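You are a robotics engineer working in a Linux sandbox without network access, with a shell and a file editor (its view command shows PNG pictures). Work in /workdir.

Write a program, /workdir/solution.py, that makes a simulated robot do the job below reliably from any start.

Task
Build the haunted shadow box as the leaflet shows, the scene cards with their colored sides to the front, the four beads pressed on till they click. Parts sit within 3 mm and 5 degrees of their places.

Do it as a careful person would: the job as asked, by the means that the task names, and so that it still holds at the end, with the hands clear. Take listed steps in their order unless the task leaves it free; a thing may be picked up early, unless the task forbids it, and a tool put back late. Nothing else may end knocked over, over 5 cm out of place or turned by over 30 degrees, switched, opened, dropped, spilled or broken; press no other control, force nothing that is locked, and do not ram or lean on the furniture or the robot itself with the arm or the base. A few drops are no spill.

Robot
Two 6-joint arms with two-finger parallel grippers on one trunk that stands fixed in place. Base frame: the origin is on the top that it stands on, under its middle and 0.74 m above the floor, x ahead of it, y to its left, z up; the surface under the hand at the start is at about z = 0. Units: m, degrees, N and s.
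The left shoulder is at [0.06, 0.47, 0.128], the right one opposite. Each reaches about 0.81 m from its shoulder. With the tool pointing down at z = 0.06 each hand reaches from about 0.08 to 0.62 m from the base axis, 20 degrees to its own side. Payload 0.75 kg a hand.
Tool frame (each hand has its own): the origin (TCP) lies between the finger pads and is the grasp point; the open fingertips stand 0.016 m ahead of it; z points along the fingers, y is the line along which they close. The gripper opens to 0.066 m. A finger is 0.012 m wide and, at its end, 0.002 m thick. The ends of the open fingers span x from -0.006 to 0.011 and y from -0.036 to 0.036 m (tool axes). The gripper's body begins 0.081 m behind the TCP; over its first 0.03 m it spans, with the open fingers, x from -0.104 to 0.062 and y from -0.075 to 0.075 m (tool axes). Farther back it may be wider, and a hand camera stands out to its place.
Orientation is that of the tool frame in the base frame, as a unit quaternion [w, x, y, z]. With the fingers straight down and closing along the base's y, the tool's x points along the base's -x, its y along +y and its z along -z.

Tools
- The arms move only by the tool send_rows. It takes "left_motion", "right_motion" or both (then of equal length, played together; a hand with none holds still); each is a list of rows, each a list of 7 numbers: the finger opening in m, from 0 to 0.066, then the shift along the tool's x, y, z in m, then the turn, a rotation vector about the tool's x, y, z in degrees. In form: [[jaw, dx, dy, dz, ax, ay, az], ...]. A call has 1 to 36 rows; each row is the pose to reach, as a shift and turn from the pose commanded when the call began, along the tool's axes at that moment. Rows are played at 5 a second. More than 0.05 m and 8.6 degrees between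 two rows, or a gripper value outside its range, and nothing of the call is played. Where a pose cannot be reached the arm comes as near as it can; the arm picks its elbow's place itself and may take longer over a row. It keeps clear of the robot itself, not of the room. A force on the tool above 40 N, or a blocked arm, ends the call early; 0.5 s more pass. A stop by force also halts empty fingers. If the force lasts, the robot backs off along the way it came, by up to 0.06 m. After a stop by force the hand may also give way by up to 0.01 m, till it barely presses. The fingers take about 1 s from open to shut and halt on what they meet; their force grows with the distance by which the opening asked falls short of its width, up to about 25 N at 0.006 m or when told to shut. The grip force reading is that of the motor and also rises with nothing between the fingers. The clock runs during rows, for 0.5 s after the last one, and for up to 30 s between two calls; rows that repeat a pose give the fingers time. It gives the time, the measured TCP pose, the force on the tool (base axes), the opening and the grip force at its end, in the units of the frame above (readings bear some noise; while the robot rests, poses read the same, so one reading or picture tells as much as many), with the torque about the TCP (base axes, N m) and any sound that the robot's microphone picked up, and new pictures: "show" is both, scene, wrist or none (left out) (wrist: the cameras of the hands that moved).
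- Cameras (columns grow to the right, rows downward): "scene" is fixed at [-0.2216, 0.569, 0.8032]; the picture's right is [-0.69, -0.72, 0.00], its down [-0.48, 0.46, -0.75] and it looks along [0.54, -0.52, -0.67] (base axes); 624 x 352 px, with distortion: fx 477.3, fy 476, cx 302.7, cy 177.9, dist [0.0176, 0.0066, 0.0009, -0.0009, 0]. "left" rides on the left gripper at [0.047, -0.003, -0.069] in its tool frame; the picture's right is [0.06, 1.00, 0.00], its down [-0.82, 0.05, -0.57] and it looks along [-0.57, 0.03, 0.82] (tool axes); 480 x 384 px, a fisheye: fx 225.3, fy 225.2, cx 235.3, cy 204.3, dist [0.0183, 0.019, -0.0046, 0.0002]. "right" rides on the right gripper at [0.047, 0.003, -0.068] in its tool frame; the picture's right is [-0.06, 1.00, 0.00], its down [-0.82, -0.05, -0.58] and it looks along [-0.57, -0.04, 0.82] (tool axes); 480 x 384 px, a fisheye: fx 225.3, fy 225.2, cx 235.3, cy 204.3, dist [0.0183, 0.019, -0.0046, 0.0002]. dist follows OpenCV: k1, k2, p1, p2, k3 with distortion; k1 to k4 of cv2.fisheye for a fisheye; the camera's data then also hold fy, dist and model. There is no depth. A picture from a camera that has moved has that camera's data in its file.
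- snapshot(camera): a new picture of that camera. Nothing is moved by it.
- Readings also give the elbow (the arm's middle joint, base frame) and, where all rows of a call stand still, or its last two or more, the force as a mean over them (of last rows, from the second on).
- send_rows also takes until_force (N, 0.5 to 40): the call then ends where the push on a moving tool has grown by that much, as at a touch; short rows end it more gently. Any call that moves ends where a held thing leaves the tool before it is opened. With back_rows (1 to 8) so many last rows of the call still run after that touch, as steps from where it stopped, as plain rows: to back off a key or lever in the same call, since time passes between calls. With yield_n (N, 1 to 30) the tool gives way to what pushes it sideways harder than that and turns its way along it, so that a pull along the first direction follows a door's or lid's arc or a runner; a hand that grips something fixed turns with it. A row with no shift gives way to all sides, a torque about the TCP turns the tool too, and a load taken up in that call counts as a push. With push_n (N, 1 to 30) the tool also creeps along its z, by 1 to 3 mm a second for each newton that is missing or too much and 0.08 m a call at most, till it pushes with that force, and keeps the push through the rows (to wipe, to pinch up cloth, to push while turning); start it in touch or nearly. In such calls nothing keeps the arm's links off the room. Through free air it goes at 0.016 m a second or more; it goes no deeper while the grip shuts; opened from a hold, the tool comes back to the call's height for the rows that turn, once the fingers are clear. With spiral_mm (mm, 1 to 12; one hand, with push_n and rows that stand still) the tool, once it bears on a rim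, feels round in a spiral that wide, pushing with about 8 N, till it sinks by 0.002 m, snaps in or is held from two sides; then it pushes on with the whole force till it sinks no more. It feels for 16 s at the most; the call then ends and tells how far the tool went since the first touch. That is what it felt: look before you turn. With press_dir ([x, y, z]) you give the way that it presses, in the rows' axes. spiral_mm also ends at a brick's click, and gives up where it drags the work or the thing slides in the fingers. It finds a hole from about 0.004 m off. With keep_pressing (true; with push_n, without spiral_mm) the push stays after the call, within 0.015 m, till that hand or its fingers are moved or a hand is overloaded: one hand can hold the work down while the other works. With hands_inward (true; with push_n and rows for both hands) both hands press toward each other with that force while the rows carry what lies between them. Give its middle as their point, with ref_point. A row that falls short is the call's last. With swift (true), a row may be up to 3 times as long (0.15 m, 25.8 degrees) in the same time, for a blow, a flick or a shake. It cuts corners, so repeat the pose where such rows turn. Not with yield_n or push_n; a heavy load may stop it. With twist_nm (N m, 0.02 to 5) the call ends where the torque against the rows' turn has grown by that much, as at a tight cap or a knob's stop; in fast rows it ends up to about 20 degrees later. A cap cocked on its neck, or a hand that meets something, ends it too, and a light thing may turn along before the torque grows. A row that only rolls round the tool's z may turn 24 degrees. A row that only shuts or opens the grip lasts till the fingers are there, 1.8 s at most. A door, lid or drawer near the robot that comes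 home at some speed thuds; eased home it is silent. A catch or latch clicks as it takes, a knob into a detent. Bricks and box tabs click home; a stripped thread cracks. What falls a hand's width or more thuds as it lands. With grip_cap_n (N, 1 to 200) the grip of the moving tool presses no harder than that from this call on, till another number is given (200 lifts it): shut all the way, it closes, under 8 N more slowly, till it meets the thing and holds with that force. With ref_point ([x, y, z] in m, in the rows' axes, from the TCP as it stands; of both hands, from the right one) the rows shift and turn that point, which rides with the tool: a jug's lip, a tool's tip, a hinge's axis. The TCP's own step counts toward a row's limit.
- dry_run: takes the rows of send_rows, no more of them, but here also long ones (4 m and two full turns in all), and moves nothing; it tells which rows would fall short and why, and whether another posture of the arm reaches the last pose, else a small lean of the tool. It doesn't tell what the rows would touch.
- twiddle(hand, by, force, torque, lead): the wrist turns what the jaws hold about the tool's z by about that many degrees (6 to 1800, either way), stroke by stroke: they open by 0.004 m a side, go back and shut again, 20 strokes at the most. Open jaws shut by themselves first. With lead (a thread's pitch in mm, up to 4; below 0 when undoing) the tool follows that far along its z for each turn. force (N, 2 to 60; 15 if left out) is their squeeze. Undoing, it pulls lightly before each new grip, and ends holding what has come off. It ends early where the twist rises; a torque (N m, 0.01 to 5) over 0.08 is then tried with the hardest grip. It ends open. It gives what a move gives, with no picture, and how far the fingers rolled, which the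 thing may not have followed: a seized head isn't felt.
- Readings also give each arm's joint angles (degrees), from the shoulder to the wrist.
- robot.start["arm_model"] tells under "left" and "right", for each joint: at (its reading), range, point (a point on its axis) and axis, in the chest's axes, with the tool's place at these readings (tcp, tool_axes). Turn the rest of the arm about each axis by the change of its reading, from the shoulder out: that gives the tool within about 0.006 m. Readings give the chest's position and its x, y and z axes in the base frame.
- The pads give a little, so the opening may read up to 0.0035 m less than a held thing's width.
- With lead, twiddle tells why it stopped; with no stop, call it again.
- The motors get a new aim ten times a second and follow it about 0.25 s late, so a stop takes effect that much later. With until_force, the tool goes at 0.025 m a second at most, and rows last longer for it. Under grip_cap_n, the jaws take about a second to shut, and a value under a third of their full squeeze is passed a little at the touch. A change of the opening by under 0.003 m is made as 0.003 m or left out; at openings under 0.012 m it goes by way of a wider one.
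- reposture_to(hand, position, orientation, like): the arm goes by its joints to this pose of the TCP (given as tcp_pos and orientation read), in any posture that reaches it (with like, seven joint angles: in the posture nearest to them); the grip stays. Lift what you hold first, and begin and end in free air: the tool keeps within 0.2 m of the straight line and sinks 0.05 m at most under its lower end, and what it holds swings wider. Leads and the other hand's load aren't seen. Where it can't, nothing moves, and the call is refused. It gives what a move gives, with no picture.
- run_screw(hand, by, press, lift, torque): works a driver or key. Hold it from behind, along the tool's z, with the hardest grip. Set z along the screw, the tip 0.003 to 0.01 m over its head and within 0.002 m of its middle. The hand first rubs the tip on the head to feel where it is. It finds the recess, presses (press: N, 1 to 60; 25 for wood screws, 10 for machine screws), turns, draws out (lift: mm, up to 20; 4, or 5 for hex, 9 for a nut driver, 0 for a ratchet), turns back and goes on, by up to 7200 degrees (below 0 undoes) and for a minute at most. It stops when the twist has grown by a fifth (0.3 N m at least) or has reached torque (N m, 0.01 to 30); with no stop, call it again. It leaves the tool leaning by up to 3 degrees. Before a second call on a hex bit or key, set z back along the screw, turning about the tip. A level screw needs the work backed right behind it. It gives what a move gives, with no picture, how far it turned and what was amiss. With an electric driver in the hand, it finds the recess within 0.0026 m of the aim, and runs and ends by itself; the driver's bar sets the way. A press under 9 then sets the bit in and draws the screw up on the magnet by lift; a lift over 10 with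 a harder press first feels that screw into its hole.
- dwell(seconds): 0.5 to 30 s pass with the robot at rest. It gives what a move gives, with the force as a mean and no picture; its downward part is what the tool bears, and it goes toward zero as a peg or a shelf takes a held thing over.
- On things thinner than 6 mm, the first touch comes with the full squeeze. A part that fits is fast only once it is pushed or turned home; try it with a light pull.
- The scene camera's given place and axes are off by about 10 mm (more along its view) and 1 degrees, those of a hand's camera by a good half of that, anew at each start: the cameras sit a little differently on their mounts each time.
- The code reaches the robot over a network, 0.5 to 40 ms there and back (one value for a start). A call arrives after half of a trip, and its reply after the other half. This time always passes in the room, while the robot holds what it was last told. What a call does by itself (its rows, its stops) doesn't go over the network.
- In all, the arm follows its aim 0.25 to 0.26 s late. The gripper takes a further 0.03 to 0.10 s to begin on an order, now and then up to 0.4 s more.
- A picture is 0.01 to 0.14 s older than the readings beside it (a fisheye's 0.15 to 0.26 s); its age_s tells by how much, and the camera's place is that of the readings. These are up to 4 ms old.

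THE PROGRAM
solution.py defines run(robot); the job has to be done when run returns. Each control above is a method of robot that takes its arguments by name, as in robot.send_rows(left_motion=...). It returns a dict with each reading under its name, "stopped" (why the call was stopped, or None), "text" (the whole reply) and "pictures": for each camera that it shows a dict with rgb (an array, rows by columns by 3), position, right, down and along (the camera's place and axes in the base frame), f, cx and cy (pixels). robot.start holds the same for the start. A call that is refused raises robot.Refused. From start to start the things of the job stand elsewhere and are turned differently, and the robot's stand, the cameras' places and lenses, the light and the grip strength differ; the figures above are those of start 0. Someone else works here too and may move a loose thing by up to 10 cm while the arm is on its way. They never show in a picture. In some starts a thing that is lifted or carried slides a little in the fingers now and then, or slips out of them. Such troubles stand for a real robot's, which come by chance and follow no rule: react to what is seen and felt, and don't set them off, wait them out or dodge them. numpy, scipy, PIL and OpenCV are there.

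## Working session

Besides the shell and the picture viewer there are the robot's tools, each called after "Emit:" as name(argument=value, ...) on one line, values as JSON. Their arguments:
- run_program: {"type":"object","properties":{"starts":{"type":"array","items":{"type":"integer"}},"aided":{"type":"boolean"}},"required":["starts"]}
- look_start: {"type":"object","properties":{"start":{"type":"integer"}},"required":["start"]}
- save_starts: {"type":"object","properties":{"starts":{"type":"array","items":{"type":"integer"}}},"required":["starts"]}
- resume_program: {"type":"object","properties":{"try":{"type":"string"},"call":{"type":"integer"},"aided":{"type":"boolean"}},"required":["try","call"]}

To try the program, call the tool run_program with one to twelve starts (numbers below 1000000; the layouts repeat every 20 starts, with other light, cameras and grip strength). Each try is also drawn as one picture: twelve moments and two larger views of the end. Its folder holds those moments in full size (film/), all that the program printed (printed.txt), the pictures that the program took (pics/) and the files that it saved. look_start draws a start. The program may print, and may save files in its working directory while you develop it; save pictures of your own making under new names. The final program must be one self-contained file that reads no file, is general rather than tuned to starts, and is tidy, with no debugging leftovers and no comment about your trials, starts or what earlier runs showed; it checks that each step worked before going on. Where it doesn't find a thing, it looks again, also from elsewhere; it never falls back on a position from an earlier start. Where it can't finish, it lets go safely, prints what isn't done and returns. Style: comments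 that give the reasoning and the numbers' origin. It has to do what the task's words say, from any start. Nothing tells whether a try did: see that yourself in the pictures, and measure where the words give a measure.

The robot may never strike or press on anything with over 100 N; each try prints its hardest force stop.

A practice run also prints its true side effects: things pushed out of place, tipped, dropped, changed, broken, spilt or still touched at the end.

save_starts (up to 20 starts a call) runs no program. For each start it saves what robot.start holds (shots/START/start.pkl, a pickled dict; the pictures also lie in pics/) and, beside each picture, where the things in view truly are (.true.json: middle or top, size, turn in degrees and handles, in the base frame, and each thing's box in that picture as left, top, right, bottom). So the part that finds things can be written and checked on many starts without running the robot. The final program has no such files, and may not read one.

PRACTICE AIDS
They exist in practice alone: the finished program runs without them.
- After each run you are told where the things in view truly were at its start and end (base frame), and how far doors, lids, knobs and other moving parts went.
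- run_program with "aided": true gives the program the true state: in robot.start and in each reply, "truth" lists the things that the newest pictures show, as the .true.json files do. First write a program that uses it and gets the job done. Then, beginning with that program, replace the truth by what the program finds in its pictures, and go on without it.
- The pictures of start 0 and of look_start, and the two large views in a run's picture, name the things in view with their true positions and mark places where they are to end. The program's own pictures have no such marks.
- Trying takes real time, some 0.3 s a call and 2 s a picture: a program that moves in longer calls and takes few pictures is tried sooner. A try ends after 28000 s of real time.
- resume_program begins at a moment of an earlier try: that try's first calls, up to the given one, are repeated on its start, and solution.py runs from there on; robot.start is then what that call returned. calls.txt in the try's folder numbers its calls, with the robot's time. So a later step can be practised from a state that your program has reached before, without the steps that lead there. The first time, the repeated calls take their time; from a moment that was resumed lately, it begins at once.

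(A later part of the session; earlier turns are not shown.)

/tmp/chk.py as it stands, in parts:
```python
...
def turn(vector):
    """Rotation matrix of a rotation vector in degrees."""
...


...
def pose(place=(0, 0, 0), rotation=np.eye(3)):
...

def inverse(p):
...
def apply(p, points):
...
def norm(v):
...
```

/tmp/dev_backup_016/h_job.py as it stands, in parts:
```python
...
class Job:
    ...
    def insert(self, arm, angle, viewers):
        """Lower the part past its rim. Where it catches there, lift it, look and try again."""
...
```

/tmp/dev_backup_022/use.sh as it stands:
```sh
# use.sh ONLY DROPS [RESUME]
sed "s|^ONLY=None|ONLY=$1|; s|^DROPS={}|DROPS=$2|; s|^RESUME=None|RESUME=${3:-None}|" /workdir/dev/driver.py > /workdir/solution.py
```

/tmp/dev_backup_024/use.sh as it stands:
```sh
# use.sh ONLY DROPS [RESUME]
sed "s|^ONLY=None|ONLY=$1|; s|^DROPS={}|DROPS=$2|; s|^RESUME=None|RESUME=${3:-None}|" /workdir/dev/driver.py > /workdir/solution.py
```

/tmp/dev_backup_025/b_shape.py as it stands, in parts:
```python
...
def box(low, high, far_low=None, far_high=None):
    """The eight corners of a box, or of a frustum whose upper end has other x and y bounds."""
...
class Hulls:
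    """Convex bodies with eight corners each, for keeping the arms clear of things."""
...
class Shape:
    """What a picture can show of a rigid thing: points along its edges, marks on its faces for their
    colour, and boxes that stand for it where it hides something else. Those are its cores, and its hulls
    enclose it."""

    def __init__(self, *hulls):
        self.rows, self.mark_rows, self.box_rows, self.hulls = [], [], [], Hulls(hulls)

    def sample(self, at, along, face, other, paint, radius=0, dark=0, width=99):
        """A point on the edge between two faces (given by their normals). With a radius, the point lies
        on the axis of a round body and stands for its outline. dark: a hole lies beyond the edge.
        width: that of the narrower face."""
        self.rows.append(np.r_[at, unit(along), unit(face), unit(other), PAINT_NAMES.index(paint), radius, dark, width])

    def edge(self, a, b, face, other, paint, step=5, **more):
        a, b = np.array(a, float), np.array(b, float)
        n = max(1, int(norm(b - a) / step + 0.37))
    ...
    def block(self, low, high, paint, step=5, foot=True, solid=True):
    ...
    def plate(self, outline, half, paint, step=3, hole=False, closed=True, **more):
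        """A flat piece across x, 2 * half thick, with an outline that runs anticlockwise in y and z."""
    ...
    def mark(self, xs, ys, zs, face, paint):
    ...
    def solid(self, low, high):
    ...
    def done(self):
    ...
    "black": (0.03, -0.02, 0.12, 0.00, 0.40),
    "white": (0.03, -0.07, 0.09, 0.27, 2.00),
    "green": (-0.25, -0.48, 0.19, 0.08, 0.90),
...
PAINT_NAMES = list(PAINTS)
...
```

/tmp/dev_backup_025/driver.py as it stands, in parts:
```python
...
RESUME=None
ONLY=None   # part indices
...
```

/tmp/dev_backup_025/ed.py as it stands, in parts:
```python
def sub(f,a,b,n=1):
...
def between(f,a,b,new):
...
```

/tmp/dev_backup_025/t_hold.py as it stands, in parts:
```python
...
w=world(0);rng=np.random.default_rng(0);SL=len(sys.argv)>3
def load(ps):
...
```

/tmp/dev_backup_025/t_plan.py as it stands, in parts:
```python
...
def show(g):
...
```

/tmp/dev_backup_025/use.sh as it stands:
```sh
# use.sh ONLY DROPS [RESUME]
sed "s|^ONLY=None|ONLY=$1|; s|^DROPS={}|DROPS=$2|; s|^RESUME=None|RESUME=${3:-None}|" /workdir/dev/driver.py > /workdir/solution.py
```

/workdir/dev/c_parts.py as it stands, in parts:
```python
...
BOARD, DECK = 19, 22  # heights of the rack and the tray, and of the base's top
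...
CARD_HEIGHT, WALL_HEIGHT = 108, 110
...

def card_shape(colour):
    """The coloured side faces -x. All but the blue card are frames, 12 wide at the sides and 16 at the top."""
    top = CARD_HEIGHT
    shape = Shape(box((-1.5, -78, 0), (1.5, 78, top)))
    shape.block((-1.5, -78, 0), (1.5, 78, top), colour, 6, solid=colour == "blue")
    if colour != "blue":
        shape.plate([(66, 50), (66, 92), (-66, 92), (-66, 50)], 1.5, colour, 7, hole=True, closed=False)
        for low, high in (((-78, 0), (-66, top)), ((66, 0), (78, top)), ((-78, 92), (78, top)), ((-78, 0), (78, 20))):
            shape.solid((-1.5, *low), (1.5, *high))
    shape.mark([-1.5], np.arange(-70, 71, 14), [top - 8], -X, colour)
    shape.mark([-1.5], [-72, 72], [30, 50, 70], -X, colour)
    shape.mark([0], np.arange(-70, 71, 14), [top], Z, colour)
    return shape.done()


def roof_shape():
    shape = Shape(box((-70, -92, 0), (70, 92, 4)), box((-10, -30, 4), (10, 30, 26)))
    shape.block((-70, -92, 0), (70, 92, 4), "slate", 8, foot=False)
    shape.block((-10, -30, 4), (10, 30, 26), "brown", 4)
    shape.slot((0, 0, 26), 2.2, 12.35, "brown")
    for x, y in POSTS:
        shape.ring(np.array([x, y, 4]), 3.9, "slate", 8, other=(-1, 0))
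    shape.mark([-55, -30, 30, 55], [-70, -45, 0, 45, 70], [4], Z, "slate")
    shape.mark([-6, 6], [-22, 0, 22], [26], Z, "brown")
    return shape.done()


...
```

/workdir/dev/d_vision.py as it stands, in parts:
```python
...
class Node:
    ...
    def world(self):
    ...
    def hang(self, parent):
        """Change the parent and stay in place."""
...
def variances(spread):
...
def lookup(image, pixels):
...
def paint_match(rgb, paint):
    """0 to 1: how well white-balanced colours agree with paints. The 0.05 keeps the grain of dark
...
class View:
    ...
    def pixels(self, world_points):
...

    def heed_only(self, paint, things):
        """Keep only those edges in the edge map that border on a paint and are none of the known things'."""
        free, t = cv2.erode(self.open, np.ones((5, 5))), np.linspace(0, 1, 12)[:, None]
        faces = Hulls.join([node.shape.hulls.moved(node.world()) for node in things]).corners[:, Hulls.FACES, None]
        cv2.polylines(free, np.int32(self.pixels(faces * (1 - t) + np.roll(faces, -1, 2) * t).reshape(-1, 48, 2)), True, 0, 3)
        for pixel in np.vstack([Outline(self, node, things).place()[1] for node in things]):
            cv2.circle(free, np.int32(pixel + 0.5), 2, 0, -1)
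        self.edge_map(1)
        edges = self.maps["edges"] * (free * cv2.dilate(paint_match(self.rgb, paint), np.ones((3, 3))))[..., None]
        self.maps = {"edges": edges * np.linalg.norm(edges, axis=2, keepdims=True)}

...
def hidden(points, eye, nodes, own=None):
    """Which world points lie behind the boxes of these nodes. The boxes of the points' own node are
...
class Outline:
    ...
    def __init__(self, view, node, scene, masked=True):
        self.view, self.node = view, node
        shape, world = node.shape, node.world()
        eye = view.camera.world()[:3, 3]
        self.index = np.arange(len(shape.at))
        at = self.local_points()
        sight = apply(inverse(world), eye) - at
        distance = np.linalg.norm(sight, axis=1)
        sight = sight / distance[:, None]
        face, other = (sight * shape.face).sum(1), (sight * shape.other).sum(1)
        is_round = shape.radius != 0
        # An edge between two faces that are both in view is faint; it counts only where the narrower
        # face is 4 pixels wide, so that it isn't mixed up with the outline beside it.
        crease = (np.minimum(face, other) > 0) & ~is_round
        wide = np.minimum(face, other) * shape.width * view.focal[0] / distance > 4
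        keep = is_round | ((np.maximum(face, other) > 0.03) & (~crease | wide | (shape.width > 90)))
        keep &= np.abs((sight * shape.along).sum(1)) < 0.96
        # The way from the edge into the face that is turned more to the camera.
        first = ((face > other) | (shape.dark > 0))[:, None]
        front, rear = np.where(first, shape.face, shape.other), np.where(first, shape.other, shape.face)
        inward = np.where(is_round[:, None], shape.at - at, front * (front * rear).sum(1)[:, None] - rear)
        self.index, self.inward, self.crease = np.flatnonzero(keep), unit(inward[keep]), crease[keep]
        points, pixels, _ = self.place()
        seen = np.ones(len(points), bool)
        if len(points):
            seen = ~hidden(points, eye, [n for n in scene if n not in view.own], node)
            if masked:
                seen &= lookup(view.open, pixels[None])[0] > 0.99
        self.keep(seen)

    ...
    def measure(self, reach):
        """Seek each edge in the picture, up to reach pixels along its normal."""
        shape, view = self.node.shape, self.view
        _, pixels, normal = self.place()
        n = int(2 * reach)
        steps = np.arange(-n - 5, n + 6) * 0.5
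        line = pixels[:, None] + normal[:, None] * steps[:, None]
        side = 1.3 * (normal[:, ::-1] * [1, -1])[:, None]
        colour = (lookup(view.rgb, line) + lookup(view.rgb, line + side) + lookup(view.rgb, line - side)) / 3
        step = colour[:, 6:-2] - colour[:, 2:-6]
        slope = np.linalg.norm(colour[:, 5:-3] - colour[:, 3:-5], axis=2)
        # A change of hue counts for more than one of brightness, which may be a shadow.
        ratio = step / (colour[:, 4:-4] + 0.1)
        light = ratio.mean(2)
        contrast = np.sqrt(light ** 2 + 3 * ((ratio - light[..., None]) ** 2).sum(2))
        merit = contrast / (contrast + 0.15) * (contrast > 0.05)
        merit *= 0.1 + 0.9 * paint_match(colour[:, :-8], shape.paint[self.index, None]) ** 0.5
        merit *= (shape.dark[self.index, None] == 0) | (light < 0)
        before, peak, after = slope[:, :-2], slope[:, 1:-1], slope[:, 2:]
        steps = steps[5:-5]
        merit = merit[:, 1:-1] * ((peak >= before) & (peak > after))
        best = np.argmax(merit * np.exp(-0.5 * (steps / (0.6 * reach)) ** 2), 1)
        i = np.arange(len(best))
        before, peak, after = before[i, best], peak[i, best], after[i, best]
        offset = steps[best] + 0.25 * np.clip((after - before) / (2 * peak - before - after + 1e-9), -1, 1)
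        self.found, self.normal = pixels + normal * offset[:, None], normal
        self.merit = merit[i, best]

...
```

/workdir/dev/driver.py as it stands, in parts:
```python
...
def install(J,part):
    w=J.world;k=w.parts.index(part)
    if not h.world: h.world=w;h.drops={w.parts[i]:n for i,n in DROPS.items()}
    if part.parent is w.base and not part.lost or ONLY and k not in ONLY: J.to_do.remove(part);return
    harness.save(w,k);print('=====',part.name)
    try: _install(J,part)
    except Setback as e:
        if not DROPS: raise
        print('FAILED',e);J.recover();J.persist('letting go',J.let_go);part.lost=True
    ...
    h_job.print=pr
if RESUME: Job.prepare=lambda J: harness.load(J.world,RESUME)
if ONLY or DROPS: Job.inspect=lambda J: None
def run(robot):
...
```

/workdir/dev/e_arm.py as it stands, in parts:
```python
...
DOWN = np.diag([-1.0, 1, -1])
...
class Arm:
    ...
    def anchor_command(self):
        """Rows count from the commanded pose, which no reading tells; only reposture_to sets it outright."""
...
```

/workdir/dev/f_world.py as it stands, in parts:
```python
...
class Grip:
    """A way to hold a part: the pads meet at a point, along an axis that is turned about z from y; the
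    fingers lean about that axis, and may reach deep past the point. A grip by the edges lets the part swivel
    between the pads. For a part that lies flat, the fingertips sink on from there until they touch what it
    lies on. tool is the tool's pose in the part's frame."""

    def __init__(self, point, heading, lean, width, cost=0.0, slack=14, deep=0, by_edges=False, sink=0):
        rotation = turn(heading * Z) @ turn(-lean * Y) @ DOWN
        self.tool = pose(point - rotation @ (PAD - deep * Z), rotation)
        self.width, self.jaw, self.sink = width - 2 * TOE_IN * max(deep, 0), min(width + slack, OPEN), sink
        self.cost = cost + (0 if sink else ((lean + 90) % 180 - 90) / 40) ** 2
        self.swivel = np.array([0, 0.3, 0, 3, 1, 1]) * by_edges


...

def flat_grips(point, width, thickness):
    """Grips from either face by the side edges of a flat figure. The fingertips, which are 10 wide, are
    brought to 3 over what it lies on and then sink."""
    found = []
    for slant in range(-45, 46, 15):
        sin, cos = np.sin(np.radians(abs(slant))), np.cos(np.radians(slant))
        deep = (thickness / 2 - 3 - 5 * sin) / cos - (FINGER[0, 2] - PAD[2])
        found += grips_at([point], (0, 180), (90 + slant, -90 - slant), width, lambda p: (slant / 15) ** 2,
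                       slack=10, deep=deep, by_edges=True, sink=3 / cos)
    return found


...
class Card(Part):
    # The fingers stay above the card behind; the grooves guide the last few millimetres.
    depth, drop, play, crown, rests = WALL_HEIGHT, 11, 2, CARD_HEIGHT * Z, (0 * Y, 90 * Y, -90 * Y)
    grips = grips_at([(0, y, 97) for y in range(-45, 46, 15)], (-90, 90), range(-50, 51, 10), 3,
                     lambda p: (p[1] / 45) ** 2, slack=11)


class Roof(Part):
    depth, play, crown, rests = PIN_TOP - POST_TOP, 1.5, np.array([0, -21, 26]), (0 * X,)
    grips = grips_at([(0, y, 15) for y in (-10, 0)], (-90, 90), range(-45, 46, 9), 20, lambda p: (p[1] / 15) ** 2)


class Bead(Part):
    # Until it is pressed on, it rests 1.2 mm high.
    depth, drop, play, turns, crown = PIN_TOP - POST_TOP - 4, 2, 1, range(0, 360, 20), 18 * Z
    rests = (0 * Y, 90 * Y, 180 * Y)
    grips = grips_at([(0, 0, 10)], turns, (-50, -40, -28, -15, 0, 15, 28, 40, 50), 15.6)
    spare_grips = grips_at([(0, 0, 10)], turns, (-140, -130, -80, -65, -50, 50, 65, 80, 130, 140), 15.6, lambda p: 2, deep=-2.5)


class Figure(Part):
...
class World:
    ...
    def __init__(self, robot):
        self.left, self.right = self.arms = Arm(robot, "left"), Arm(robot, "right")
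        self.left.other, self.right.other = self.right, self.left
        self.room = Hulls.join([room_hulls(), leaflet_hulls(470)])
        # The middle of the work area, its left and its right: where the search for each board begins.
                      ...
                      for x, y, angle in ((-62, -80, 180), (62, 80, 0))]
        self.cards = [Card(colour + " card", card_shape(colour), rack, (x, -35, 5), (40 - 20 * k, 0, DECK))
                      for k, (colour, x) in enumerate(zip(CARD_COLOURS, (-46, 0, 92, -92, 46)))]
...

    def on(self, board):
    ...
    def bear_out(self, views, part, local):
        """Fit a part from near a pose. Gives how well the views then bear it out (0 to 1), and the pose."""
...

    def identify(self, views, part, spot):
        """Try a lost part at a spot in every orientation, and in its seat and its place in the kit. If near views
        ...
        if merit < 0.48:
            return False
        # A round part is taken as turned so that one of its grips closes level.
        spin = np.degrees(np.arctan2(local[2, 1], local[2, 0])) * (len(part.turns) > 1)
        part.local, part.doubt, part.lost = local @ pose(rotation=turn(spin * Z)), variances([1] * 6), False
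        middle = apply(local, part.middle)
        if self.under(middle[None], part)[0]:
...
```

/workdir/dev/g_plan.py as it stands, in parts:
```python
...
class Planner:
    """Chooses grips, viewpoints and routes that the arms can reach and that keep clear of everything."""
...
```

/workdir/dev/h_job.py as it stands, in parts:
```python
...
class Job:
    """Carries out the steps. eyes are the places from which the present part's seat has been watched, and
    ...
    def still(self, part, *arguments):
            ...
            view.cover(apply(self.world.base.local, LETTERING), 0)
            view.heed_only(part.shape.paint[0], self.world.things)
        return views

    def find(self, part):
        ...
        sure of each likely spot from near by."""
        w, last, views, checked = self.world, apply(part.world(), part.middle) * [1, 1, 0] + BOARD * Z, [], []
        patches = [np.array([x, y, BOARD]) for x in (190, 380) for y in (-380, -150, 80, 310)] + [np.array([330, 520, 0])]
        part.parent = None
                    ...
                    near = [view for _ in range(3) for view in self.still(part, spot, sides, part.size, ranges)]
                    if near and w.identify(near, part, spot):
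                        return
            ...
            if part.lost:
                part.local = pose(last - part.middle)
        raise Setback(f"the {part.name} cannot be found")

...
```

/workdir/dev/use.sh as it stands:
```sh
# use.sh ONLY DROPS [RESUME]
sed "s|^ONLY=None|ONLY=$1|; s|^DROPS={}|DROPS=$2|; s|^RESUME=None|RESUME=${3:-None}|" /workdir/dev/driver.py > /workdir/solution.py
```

View /workdir/v/a.png

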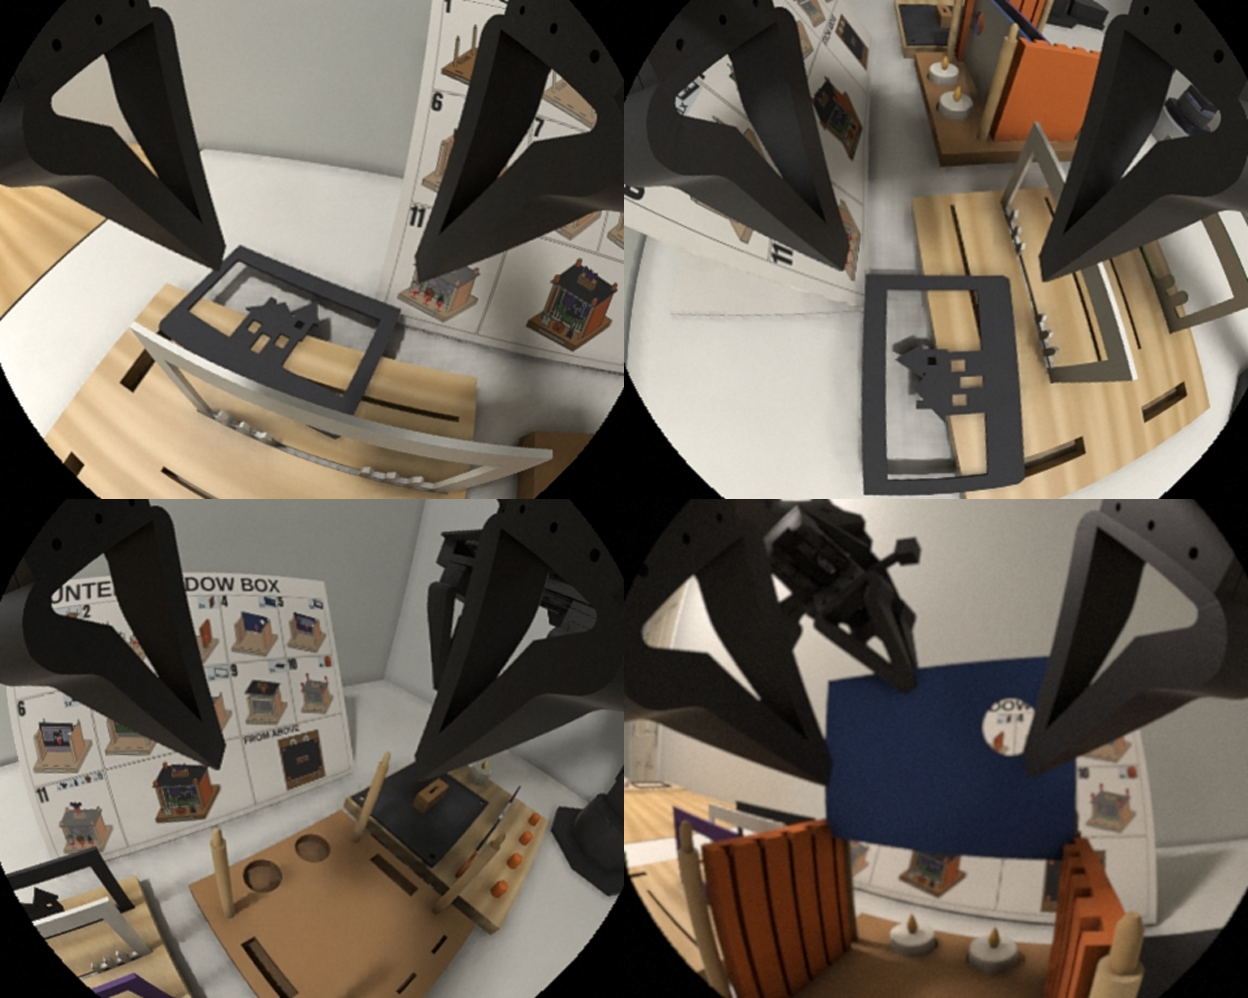

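```bash
cd /workdir/dev && cat t_hold.py | head -30; cat > t_card.py <<'E'
import sys,pickle,glob
del sys.argv[1:]
from t_hold import *
ims={};back={};front={}
for run in ('026_start59','026_start65','026_start62','026_start64','026_start58','026_start60'):
    L=pickle.load(open(f'../runs/{run}/log.pkl','rb'))
    for p in L:
        if 'poses' not in p: continue
        v=load([p])[0];eye=v.camera.world()[:3,3]
        for c in w.cards:
            e=apply(inverse(c.world()),eye)-[0,0,54];d=norm(e)
            if d>330 or abs(e[0])/d<.25: continue
            side=np.sign(e[0]);pts=apply(c.world(),[(1.5*side,y,z) for y,z in [(y,100) for y in range(-70,71,14)]+[(y,z) for y in (-72,72) for z in (30,50,70)]])
            ok=~hidden(pts,eye,[n for n in w.scene if n not in v.own],c);px=v.pixels(pts)[None];ok&=lookup(v.open,px)[0]>.99
            if ok.sum()>8: (back if side>0 else front).setdefault(c.name,[]).append(np.median(lookup(v.rgb,px)[0][ok],0))
            if side<0 and c.world()[2,3]>100 and ok.sum()>10:
                s=abs(e[0])/d/d
                if s>ims.get(c.name,(0,))[0]:
                    Yg,Zg=np.meshgrid(np.arange(85,-85,-1/3.5),np.arange(115,-7,-1/3.5));P=apply(c.world(),np.stack([0*Yg-1.5,Yg,Zg],-1))
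                    ims[c.name]=(s,np.clip(lookup(v.raw.astype(np.float32),v.pixels(P))/255,0,1)**.6*255)
for name,D in (('back',back),('front',front)):
    for k,a in D.items():
        a=np.array(a);l=np.log(a+.05);f=np.c_[l[:,0]-l[:,1],l[:,2]-l[:,1],a.mean(1)]
        print(name,k,len(a),*[np.percentile(f[:,i],[5,25,50,75,95]).round(2) for i in range(3)])
out=[]
for k,(s,im) in ims.items():
    im=np.ascontiguousarray(im.astype(np.uint8))
    for y in range(-80,81,10):
        for z in range(0,111,10): cv2.circle(im,(int((85-y)*3.5),int((115-z)*3.5)),2 if y==0 or z%50==0 else 1,(255,0,0),-1)
    out.append(im)
while len(out)%2: out.append(out[0]*0)
cv2.imwrite('/workdir/v/a.png',np.vstack([np.hstack(out[i:i+2]) for i in range(0,len(out),2)])[:,:,::-1]);print(list(ims))
E
OMP_NUM_THREADS=1 python3 t_card.py
```

```text
"""replay check_hold: false alarms and synthetic slides. t_hold.py 'glob' 'names' [slide]"""
import pickle,glob,sys,re
from h_job import *
from t_plan import world
np.set_printoptions(precision=1,suppress=True,linewidth=200)
w=world(0);rng=np.random.default_rng(0);SL=len(sys.argv)>3
def load(ps):
    nodes=w.boards+w.parts
    for n,(_,P) in zip(nodes,ps[0]['poses']): n.parent=None;n.local=P.copy();n.lost=False
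    rest=[P for _,P in ps[0]['poses'][len(nodes):]]
    for a,k in zip(w.arms,(0,3)):
        a.tool.local=rest[k];a.held=None
        for f,P in zip(a.fingers,rest[k+1:k+3]): f.local=inverse(rest[k])@P
    vs=[]
    for p in ps:
        a=w.arms[p['hand']=='right'];a.camera.local=p['mount'];v=a.mask_fingers(a.view(p));v.arm=a;vs.append(v)
    return vs
if __name__=='__main__':
  res={}
  for d in sorted(glob.glob('../runs/'+sys.argv[1])):
    L=pickle.load(open(d+'/log.pkl','rb'));T=open(d+'/dbg.txt').read()
    for k,sec in re.findall(r'checkpoint (\d+) call \d+\n(.*?)(?=checkpoint|\Z)',T,re.S):
        part=w.parts[int(k)]
        if not any(n in part.name for n in sys.argv[2].split(',')): continue
        last=None
        for pics,slid in re.findall(r'fit pics (\[[\d, ]*\])[^\n]*\n(?:      [^\n]*\n)*slid \[([^\]]*)\]',sec):
            ps=[L[i] for i in eval(pics)];vs=load(ps);arm=vs[-1].arm;slid=np.array(slid.split(),float)
            arm.pinch.local=pose(PAD);part.hang(arm.pinch);arm.held=part
            arm.pinch.local=true=pose(PAD)@inverse(twist(slid)) if norm(slid)>4 else pose(PAD)
            if norm(slid)>4 and SL: continue
back green card 27 [0.  0.  0.1 0.1 0.1] [-0.1 -0.1 -0.1 -0.1  0. ] [0.1 0.2 0.3 0.3 0.4]
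back blue card 16 [0. 0. 0. 0. 0.] [-0.1 -0.1 -0.1 -0.   0. ] [0.4 0.4 0.4 0.4 0.5]
back purple card 16 [-0.1 -0.   0.   0.   0. ] [-0.1 -0.   0.   0.1  0.2] [0.1 0.1 0.2 0.2 0.4]
back black card 14 [0.  0.  0.  0.  0.1] [-0.1 -0.1  0.   0.   0.1] [0.2 0.2 0.2 0.4 0.5]
back white card 7 [0. 0. 0. 0. 0.] [-0.1 -0.1 -0.1 -0.  -0. ] [0.3 0.4 0.4 0.4 0.4]
front black card 60 [-0.   0.   0.   0.1  0.1] [-0.1 -0.   0.   0.   0. ] [0.1 0.1 0.1 0.1 0.2]
front white card 71 [0.  0.  0.  0.  0.1] [-0.1 -0.1 -0.  -0.  -0. ] [0.2 0.3 0.6 0.6 0.8]
front purple card 61 [0.3 0.3 0.3 0.3 0.4] [0.4 0.4 0.5 0.5 0.5] [0.1 0.1 0.2 0.2 0.2]
front blue card 75 [-0.3 -0.2 -0.2 -0.2  0. ] [0.4 0.4 0.4 0.5 0.5] [0.1 0.1 0.2 0.2 0.3]
front green card 34 [-0.3 -0.3 -0.3 -0.3 -0.2] [-0.6 -0.6 -0.6 -0.6 -0.5] [0.2 0.2 0.2 0.3 0.3]
['blue card', 'purple card', 'black card', 'green card', 'white card']
```

View /workdir/v/a.png

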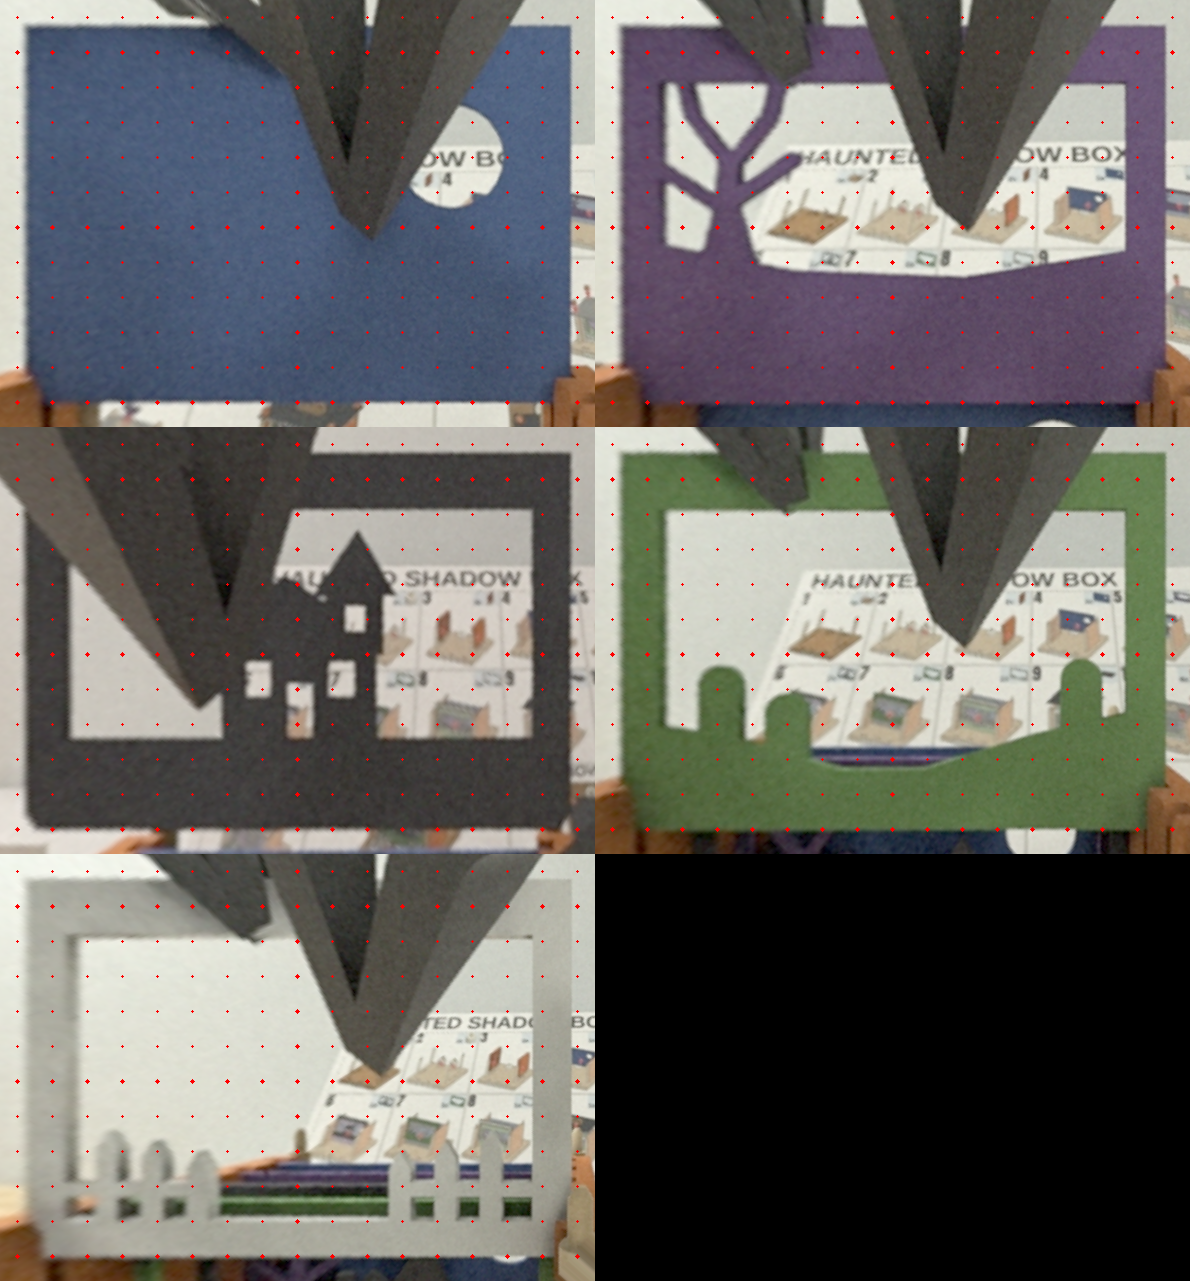

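```bash
cd /workdir/dev && sed -i 's/^del sys.argv\[1:\]/del sys.argv[1:]/; s/^ims={};back/np.set_printoptions(precision=2)\nims={};back/' t_card.py && OMP_NUM_THREADS=1 python3 t_card.py | grep back; python3 - <<'E'
import pickle,cv2,numpy as np,sys
sys.path.insert(0,'/workdir/dev')
from t_hold import *
L=pickle.load(open('/workdir/runs/026_start56/log.pkl','rb'))
out=[]
for i in (83,89,95):
    v=load([L[i]])[0];c=w.cards[2]
    print(L[i]['hand'],v.camera.world()[:3,3])
v=load([L[77]])[0]
c=w.cards[2];c.local=load([L[78]]) and c.local.copy();P0=c.local.copy();print(P0)
E
```

```text
back green card 27 [0.01 0.03 0.06 0.09 0.11] [-0.14 -0.13 -0.09 -0.06  0.01] [0.15 0.21 0.26 0.33 0.39]
back blue card 16 [0.02 0.03 0.04 0.04 0.04] [-0.08 -0.07 -0.05 -0.01  0.  ] [0.4  0.41 0.42 0.44 0.45]
back purple card 16 [-0.05 -0.02  0.    0.02  0.04] [-0.09 -0.03  0.03  0.07  0.2 ] [0.12 0.15 0.17 0.19 0.37]
back black card 14 [0.02 0.03 0.04 0.04 0.05] [-0.09 -0.06  0.01  0.04  0.08] [0.16 0.17 0.2  0.38 0.47]
back white card 7 [0.01 0.02 0.03 0.04 0.04] [-0.08 -0.07 -0.06 -0.02 -0.01] [0.26 0.36 0.39 0.4  0.4 ]
left [305.5 263.1 238.4]
left [409.  302.8 228.4]
left [254.1 304.2 200.1]
[[  0.   -0.1   1.  366.3]
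 [  0.   -1.   -0.1 280.7]
 [  1.    0.   -0.   21.2]
 [  0.    0.    0.    1. ]]
```

```bash
cd /workdir/dev && python3 - <<'E'
from ed import *
sub('b_shape.py','''    colour, and boxes that stand for it where it hides something else. Those are its cores, and its hulls
    enclose it."""

    def __init__(self, *hulls):
        self.rows, self.mark_rows, self.box_rows, self.hulls = [], [], [], Hulls(hulls)
''','''    colour, and boxes that stand for it where it hides something else. Those are its cores, and its hulls
    enclose it. A flat thing may show another paint from its rear, which faces +x."""

    def __init__(self, *hulls, rear=None):
        self.rows, self.mark_rows, self.box_rows, self.hulls = [], [], [], Hulls(hulls)
        self.rear = [PAINT_NAMES.index(rear)] if rear else []
''')
sub('b_shape.py','''    "white": (0.03''','''    "grey": (0.04, -0.06, 0.09, 0.15, 0.65),
    "white": (0.03''')
between('c_parts.py','def card_shape','def roof_shape','''def card_shape(colour):
    """The coloured side faces -x. The blue card has a moon cut out; the others are frames round their scenery,
    12 wide at the sides and 16 at the top."""
    top = CARD_HEIGHT
    shape = Shape(box((-1.5, -78, 0), (1.5, 78, top)), rear="grey")
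    shape.block((-1.5, -78, 0), (1.5, 78, top), colour, 6, solid=colour == "blue")
    if colour == "blue":
        moon = [(-44 + 14.7 * np.cos(a), 70.4 + 14.7 * np.sin(a)) for a in np.radians(range(0, 360, 15))]
        shape.plate(moon, 1.5, colour, 7, hole=True)
    else:
        shape.plate([(66, 50), (66, 92), (-66, 92), (-66, 50)], 1.5, colour, 7, hole=True, closed=False)
        for low, high in (((-78, 0), (-66, top)), ((66, 0), (78, top)), ((-78, 92), (78, top)), ((-78, 0), (78, 20))):
            shape.solid((-1.5, *low), (1.5, *high))
    for side, paint in ((-1, colour), (1, "grey")):
        shape.mark([1.5 * side], np.arange(-70, 71, 14), [top - 8], side * X, paint)
        shape.mark([1.5 * side], [-72, 72], [30, 50, 70], side * X, paint)
    shape.mark([0], np.arange(-70, 71, 14), [top], Z, colour)
    return shape.done()


''')
sub('d_vision.py','''    def heed_only(self, paint, things):
        """Keep only those edges in the edge map that border on a paint and are none of the known things'."""''','''    def heed_only(self, paints, things):
        """Keep only those edges in the edge map that border on one of the paints and are none of the known things'."""''')
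sub('d_vision.py','''        edges = self.maps["edges"] * (free * cv2.dilate(paint_match(self.rgb, paint), np.ones((3, 3))))[..., None]
''','''        painted = np.max([paint_match(self.rgb, paint) for paint in paints], 0)
        edges = self.maps["edges"] * (free * cv2.dilate(painted, np.ones((3, 3))))[..., None]
''')
sub('d_vision.py','''        self.index = np.arange(len(shape.at))
''','''        self.index, self.rear = np.arange(len(shape.at)), shape.rear if apply(inverse(world), eye)[0] > 0 else []
''')
sub('d_vision.py','''        merit *= 0.1 + 0.9 * paint_match(colour[:, :-8], shape.paint[self.index, None]) ** 0.5
''','''        painted = np.max([paint_match(colour[:, :-8], paint) for paint in (shape.paint[self.index, None], *self.rear)], 0)
        merit *= 0.1 + 0.9 * painted ** 0.5
''')
sub('h_job.py','''view.heed_only(part.shape.paint[0], self.world.things)''','''view.heed_only([part.shape.paint[0], *part.shape.rear], self.world.things)''')
sub('h_job.py','''        w, last, views, checked = self.world, apply(part.world(), part.middle) * [1, 1, 0] + BOARD * Z, [], []
''','''        w, before, views, checked = self.world, part.world(), [], []
        last = apply(before, part.middle) * [1, 1, 0] + BOARD * Z
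''')
sub('h_job.py','w.identify(near, part, spot):','w.identify(near, part, spot, before):')
sub('h_job.py','''                part.local = pose(last - part.middle)''','''                part.local = before''')
sub('f_world.py','''    def identify(self, views, part, spot):''','''    def identify(self, views, part, spot, before):''')
sub('f_world.py','''        # A round part is taken as turned so that one of its grips closes level.
        spin = np.degrees(np.arctan2(local[2, 1], local[2, 0])) * (len(part.turns) > 1)
        part.local, part.doubt, part.lost = local @ pose(rotation=turn(spin * Z)), variances([1] * 6), False
''','''        if len(part.turns) > 1:
            # A round part is taken as turned so that one of its grips closes level.
            local = local @ pose(rotation=turn(np.degrees(np.arctan2(local[2, 1], local[2, 0])) * Z))
        else:
            # Back to front, a part looks much the same. Unless the views say otherwise, it has turned the lesser
            # way from its pose before: a quarter turn less is worth 15 per cent.
            twins = [(merit, local), self.bear_out(views, part, local @ pose(rotation=turn(180 * Z)))]
            print("dbg twins", [(round(m, 2), round(np.trace(before[:3, :3].T @ p[:3, :3]), 1), p[2, :3]) for m, p in twins])
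            local = max(twins, key=lambda twin: twin[0] * (1 + 0.07 * np.trace(before[:3, :3].T @ twin[1][:3, :3])))[1]
        part.local, part.doubt, part.lost = local, variances([1] * 6), False
''')
sub('f_world.py','''    fingers lean about that axis, and may reach deep past the point. A grip by the edges lets the part swivel
    between the pads. For a part that lies flat, the fingertips sink on from there until they touch what it
    lies on. tool is the tool's pose in the part's frame."""

    def __init__(self, point, heading, lean, width, cost=0.0, slack=14, deep=0, by_edges=False, sink=0):
        rotation = turn(heading * Z) @ turn(-lean * Y) @ DOWN
''','''    fingers lean about that axis, and may reach deep past the point; and all may be rolled about x. A grip by
    the edges lets the part swivel between the pads. For a part that lies flat, the fingertips sink on from
    there until they touch what it lies on. tool is the tool's pose in the part's frame."""

    def __init__(self, point, heading, lean, width, cost=0.0, slack=14, deep=0, roll=0, by_edges=False, sink=0):
        rotation = turn(roll * X) @ turn(heading * Z) @ turn(-lean * Y) @ DOWN
''')
sub('f_world.py','''def flat_grips(point, width, thickness):
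    """Grips from either face by the side edges of a flat figure. The fingertips''','''def flat_grips(point, width, thickness, roll=0):
    """Grips from either face across a narrow place of a flat part. The fingertips''')
sub('f_world.py','''slack=10, deep=deep, by_edges=True, sink=3 / cos)''','''slack=10, deep=deep, roll=roll, by_edges=True, sink=3 / cos)''')
sub('f_world.py','''                     lambda p: (p[1] / 45) ** 2, slack=11)
''','''                     lambda p: (p[1] / 45) ** 2, slack=11)

    def __init__(self, colour, *more):
        super().__init__(colour + " card", card_shape(colour), *more)
        rims = [((0, 69, z), -90) for z in (25, 55, 85)] + [((0, -69, z), 90) for z in (25, 55, 85)]
        rims += [((0, y, 8), 180) for y in (-50, 0, 50)]
        self.spare_grips = [Grip(np.array(point), 90 * side, (lean + slant) * side, 3, 2, slack=9)
                            for point, lean in rims for side in (-1, 1) for slant in range(-50, 51, 25)]
        # A card that lies flat must not be squeezed across its breadth. It is taken by a bar of its frame, or by the
        # strip beside the moon, which are too short to buckle; the purple card's tree fills its left side.
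        bars = [((0, -44, 96.5), 23.5, 90), ((0, -68, 70.4), 20, 0)] if colour == "blue" else (
            [((0, y, 100), 16, 90) for y in (8, -45, 45)] + [((0, y, 72), 12, 0) for y in (-72, 72)])
        for point, width, roll in bars:
            if colour != "purple" or point[1] < 20:
                self.spare_grips += flat_grips(point, width, 3, roll)
''')
sub('f_world.py','''Card(colour + " card", card_shape(colour), rack,''','''Card(colour, rack,''')
sub('driver.py','''if RESUME: Job.prepare=lambda J: harness.load(J.world,RESUME)
''','''LOST=None
def prep(J):
    w=J.world;harness.load(w,RESUME)
    if LOST:
        p=w.parts[LOST];p.hang(None);p.lost=True
        for a in w.arms: a.anchor_command()
if RESUME: Job.prepare=prep
''')
sub('driver.py',"if part.parent is w.base and not part.lost or ONLY","if part.parent is w.base and not part.lost or ONLY")
E
cat > t_cg.py <<'E'
from t_plan import *
w=world(0);P=Planner(w)
c=w.cards[2]
for g in c.spare_grips[::10][:9]+[g for g in c.spare_grips if g.sink][12::28]: print(show(g),'y',g.tool[:3,1],g.width,g.sink)
E
python3 t_cg.py
```

```text
pad[ 0. 69. 25.] z[ 0.  -6.4  7.7] x[ 0.  -7.7 -6.4] y [1. 0. 0.] 3.0 0
pad[ 0. 69. 55.] z[ 0.  -6.4  7.7] x[ 0.  -7.7 -6.4] y [1. 0. 0.] 3.0 0
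pad[ 0. 69. 85.] z[ 0.  -6.4  7.7] x[ 0.  -7.7 -6.4] y [1. 0. 0.] 3.0 0
pad[  0. -69.  25.] z[-0.   6.4 -7.7] x[-0.   7.7  6.4] y [1. 0. 0.] 3.0 0
pad[  0. -69.  55.] z[-0.   6.4 -7.7] x[-0.   7.7  6.4] y [1. 0. 0.] 3.0 0
pad[  0. -69.  85.] z[-0.   6.4 -7.7] x[-0.   7.7  6.4] y [1. 0. 0.] 3.0 0
pad[  0. -50.   8.] z[-0.   7.7  6.4] x[ 0.  -6.4  7.7] y [1. 0. 0.] 3.0 0
pad[0. 0. 8.] z[-0.   7.7  6.4] x[ 0.  -6.4  7.7] y [1. 0. 0.] 3.0 0
pad[ 0. 50.  8.] z[-0.   7.7  6.4] x[ 0.  -6.4  7.7] y [1. 0. 0.] 3.0 0
pad[ -6.7   8.  100. ] z[10.  0. -0.] x[-0. 10. -0.] y [0. 0. 1.] 16.0 3.0
pad[ -6.7 -45.  100. ] z[10.  0. -0.] x[-0. 10. -0.] y [0. 0. 1.] 16.0 3.0
pad[ -6.7  45.  100. ] z[10.  0. -0.] x[-0. 10. -0.] y [0. 0. 1.] 16.0 3.0
pad[ -6.7 -72.   72. ] z[10.  0. -0.] x[ -0.   0. -10.] y [0. 1. 0.] 12.0 3.0
pad[-6.7 72.  72. ] z[10.  0. -0.] x[ -0.   0. -10.] y [0. 1. 0.] 12.0 3.0
```

```bash
cd /workdir && sh dev/use.sh "[6]" {} "'/workdir/runs/026_start56/cp_6.pkl'" && sed -i 's/^LOST=None/LOST=6/' solution.py && grep -n "^ONLY\|^DROPS\|^LOST\|^RESUME" solution.py; sed -n 222,226p runs/026_start56/calls.txt | cut -c1-150
```

```text
6:RESUME='/workdir/runs/026_start56/cp_6.pkl'
7:ONLY=[6]   # part indices
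8:DROPS={}    # part index: count
49:LOST=6
222 319.9 s send_rows
223 323.7 s send_rows
224 324.4 s reposture_to
225 328.9 s send_rows
226 329.8 s reposture_to
```

Emit:
resume_program(try="runs/026_start56", call=223)

```text
start 56: the program crashed; ended at 324 s after 0 calls; force stops 0; side effects: none; picture: runs/027_start56/film.png
truly, at the start (base frame, m): shadow box base middle [0.31, -0.041, 0.073], turned -89.0 degrees; grooved wall middle [0.261, 0.33, 0.067], turned -90.0 degrees; grooved wall middle [0.385, 0.33, 0.067], turned -90.0 degrees; white scene card middle [0.371, 0.195, 0.059], turned -90.0 degrees; green scene card middle [0.231, 0.195, 0.059], turned -90.0 degrees; black scene card middle [0.415, 0.195, 0.059], turned -90.0 degrees; purple scene card middle [0.323, 0.195, 0.059], turned -90.0 degrees; blue scene card middle [0.277, 0.195, 0.059], turned -90.0 degrees; battery candle middle [0.328, -0.393, 0.041], turned -90.0 degrees; battery candle middle [0.396, -0.393, 0.041], turned -90.0 degrees; shadow box roof middle [0.354, -0.257, 0.032], turned -90.0 degrees; ghost figure middle [0.256, -0.318, 0.032], turned -90.0 degrees; pumpkin figure middle [0.257, -0.192, 0.03], turned -90.0 degrees; cat figure middle [0.256, -0.255, 0.034], turned -90.0 degrees; bat figure middle [0.256, -0.386, 0.027], turned -90.0 degrees; cap bead middle [0.206, -0.2, 0.028], turned 90.0 degrees
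truly, at the end (base frame, m): shadow box base middle [0.31, -0.041, 0.073], turned -89.0 degrees; grooved wall middle [0.311, -0.121, 0.07], turned 90.0 degrees; grooved wall middle [0.309, 0.039, 0.07], turned -89.0 degrees; white scene card middle [0.371, 0.195, 0.059], turned -90.0 degrees; green scene card middle [0.231, 0.195, 0.059], turned -90.0 degrees; black scene card middle [0.449, 0.255, 0.021], turned -98.0 degrees; purple scene card middle [0.33, -0.04, 0.076], turned -89.0 degrees; blue scene card middle [0.349, -0.04, 0.076], turned -89.0 degrees; shadow box roof middle [0.354, -0.257, 0.032], turned -90.0 degrees; cap bead middle [0.206, -0.2, 0.028], turned 90.0 degrees; cap bead middle [0.205, -0.26, 0.028], turned 90.0 degrees; scene rack middle [0.323, 0.235, 0.01], turned -90.0 degrees; trimmings rack middle [0.303, -0.291, 0.01], turned -90.0 degrees; shadow box leaflet middle [0.578, -0.022, 0.133], turned -92.0 degrees
Traceback (most recent call last):
  File "solution.py", line 58, in run
    h.rng=np.random.default_rng(int(robot.start['pictures']['left']['rgb'].sum()))
                                    ~~~~~~~~~~~~~~~~~~~~~~~^^^^^^^^
KeyError: 'left'
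```

```bash
cd /workdir && sed -i "s/    h.rng=np.random.default_rng(int(robot.start\['pictures'\]\['left'\]\['rgb'\].sum()))/    h.rng=np.random.default_rng(0 if RESUME else int(robot.start['pictures']['left']['rgb'].sum()))/" dev/driver.py && sh dev/use.sh "[6]" {} "'/workdir/runs/026_start56/cp_6.pkl'" && sed -i 's/^LOST=None/LOST=6/' solution.py && grep -n "default_rng" solution.py
```

```text
58:    h.rng=np.random.default_rng(0 if RESUME else int(robot.start['pictures']['left']['rgb'].sum()))
```

Emit:
resume_program(try="runs/026_start56", call=223)

```text
start 56: the program ran to its end; ended at 468 s after 62 calls; force stops 0; side effects: none; picture: runs/028_start56/film.png
truly, at the start (base frame, m): shadow box base middle [0.31, -0.041, 0.073], turned -89.0 degrees; grooved wall middle [0.261, 0.33, 0.067], turned -90.0 degrees; grooved wall middle [0.385, 0.33, 0.067], turned -90.0 degrees; white scene card middle [0.371, 0.195, 0.059], turned -90.0 degrees; green scene card middle [0.231, 0.195, 0.059], turned -90.0 degrees; black scene card middle [0.415, 0.195, 0.059], turned -90.0 degrees; purple scene card middle [0.323, 0.195, 0.059], turned -90.0 degrees; blue scene card middle [0.277, 0.195, 0.059], turned -90.0 degrees; battery candle middle [0.328, -0.393, 0.041], turned -90.0 degrees; battery candle middle [0.396, -0.393, 0.041], turned -90.0 degrees; shadow box roof middle [0.354, -0.257, 0.032], turned -90.0 degrees; ghost figure middle [0.256, -0.318, 0.032], turned -90.0 degrees; pumpkin figure middle [0.257, -0.192, 0.03], turned -90.0 degrees; cat figure middle [0.256, -0.255, 0.034], turned -90.0 degrees; bat figure middle [0.256, -0.386, 0.027], turned -90.0 degrees; cap bead middle [0.206, -0.2, 0.028], turned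 90.0 degrees
truly, at the end (base frame, m): shadow box base middle [0.31, -0.041, 0.073], turned -89.0 degrees; grooved wall middle [0.311, -0.121, 0.07], turned 91.0 degrees; grooved wall middle [0.308, 0.039, 0.07], turned -89.0 degrees; white scene card middle [0.025, 0.221, 0.002], turned -160.0 degrees; green scene card middle [0.231, 0.195, 0.059], turned -90.0 degrees; black scene card middle [0.31, -0.042, 0.076], turned -89.0 degrees; purple scene card middle [0.33, -0.04, 0.076], turned -89.0 degrees; blue scene card middle [0.349, -0.04, 0.076], turned -89.0 degrees; battery candle middle [0.387, -0.007, 0.03], turned 171.0 degrees; battery candle middle [0.388, -0.073, 0.03], turned -62.0 degrees; shadow box roof middle [0.354, -0.257, 0.032], turned -90.0 degrees; ghost figure middle [0.256, -0.318, 0.032], turned -90.0 degrees; pumpkin figure middle [0.257, -0.192, 0.03], turned -90.0 degrees; cat figure middle [0.256, -0.255, 0.034], turned -90.0 degrees; bat figure middle [0.256, -0.386, 0.027], turned -90.0 degrees; cap bead middle [0.206, -0.2, 0.028], turned 90.0 degrees
```

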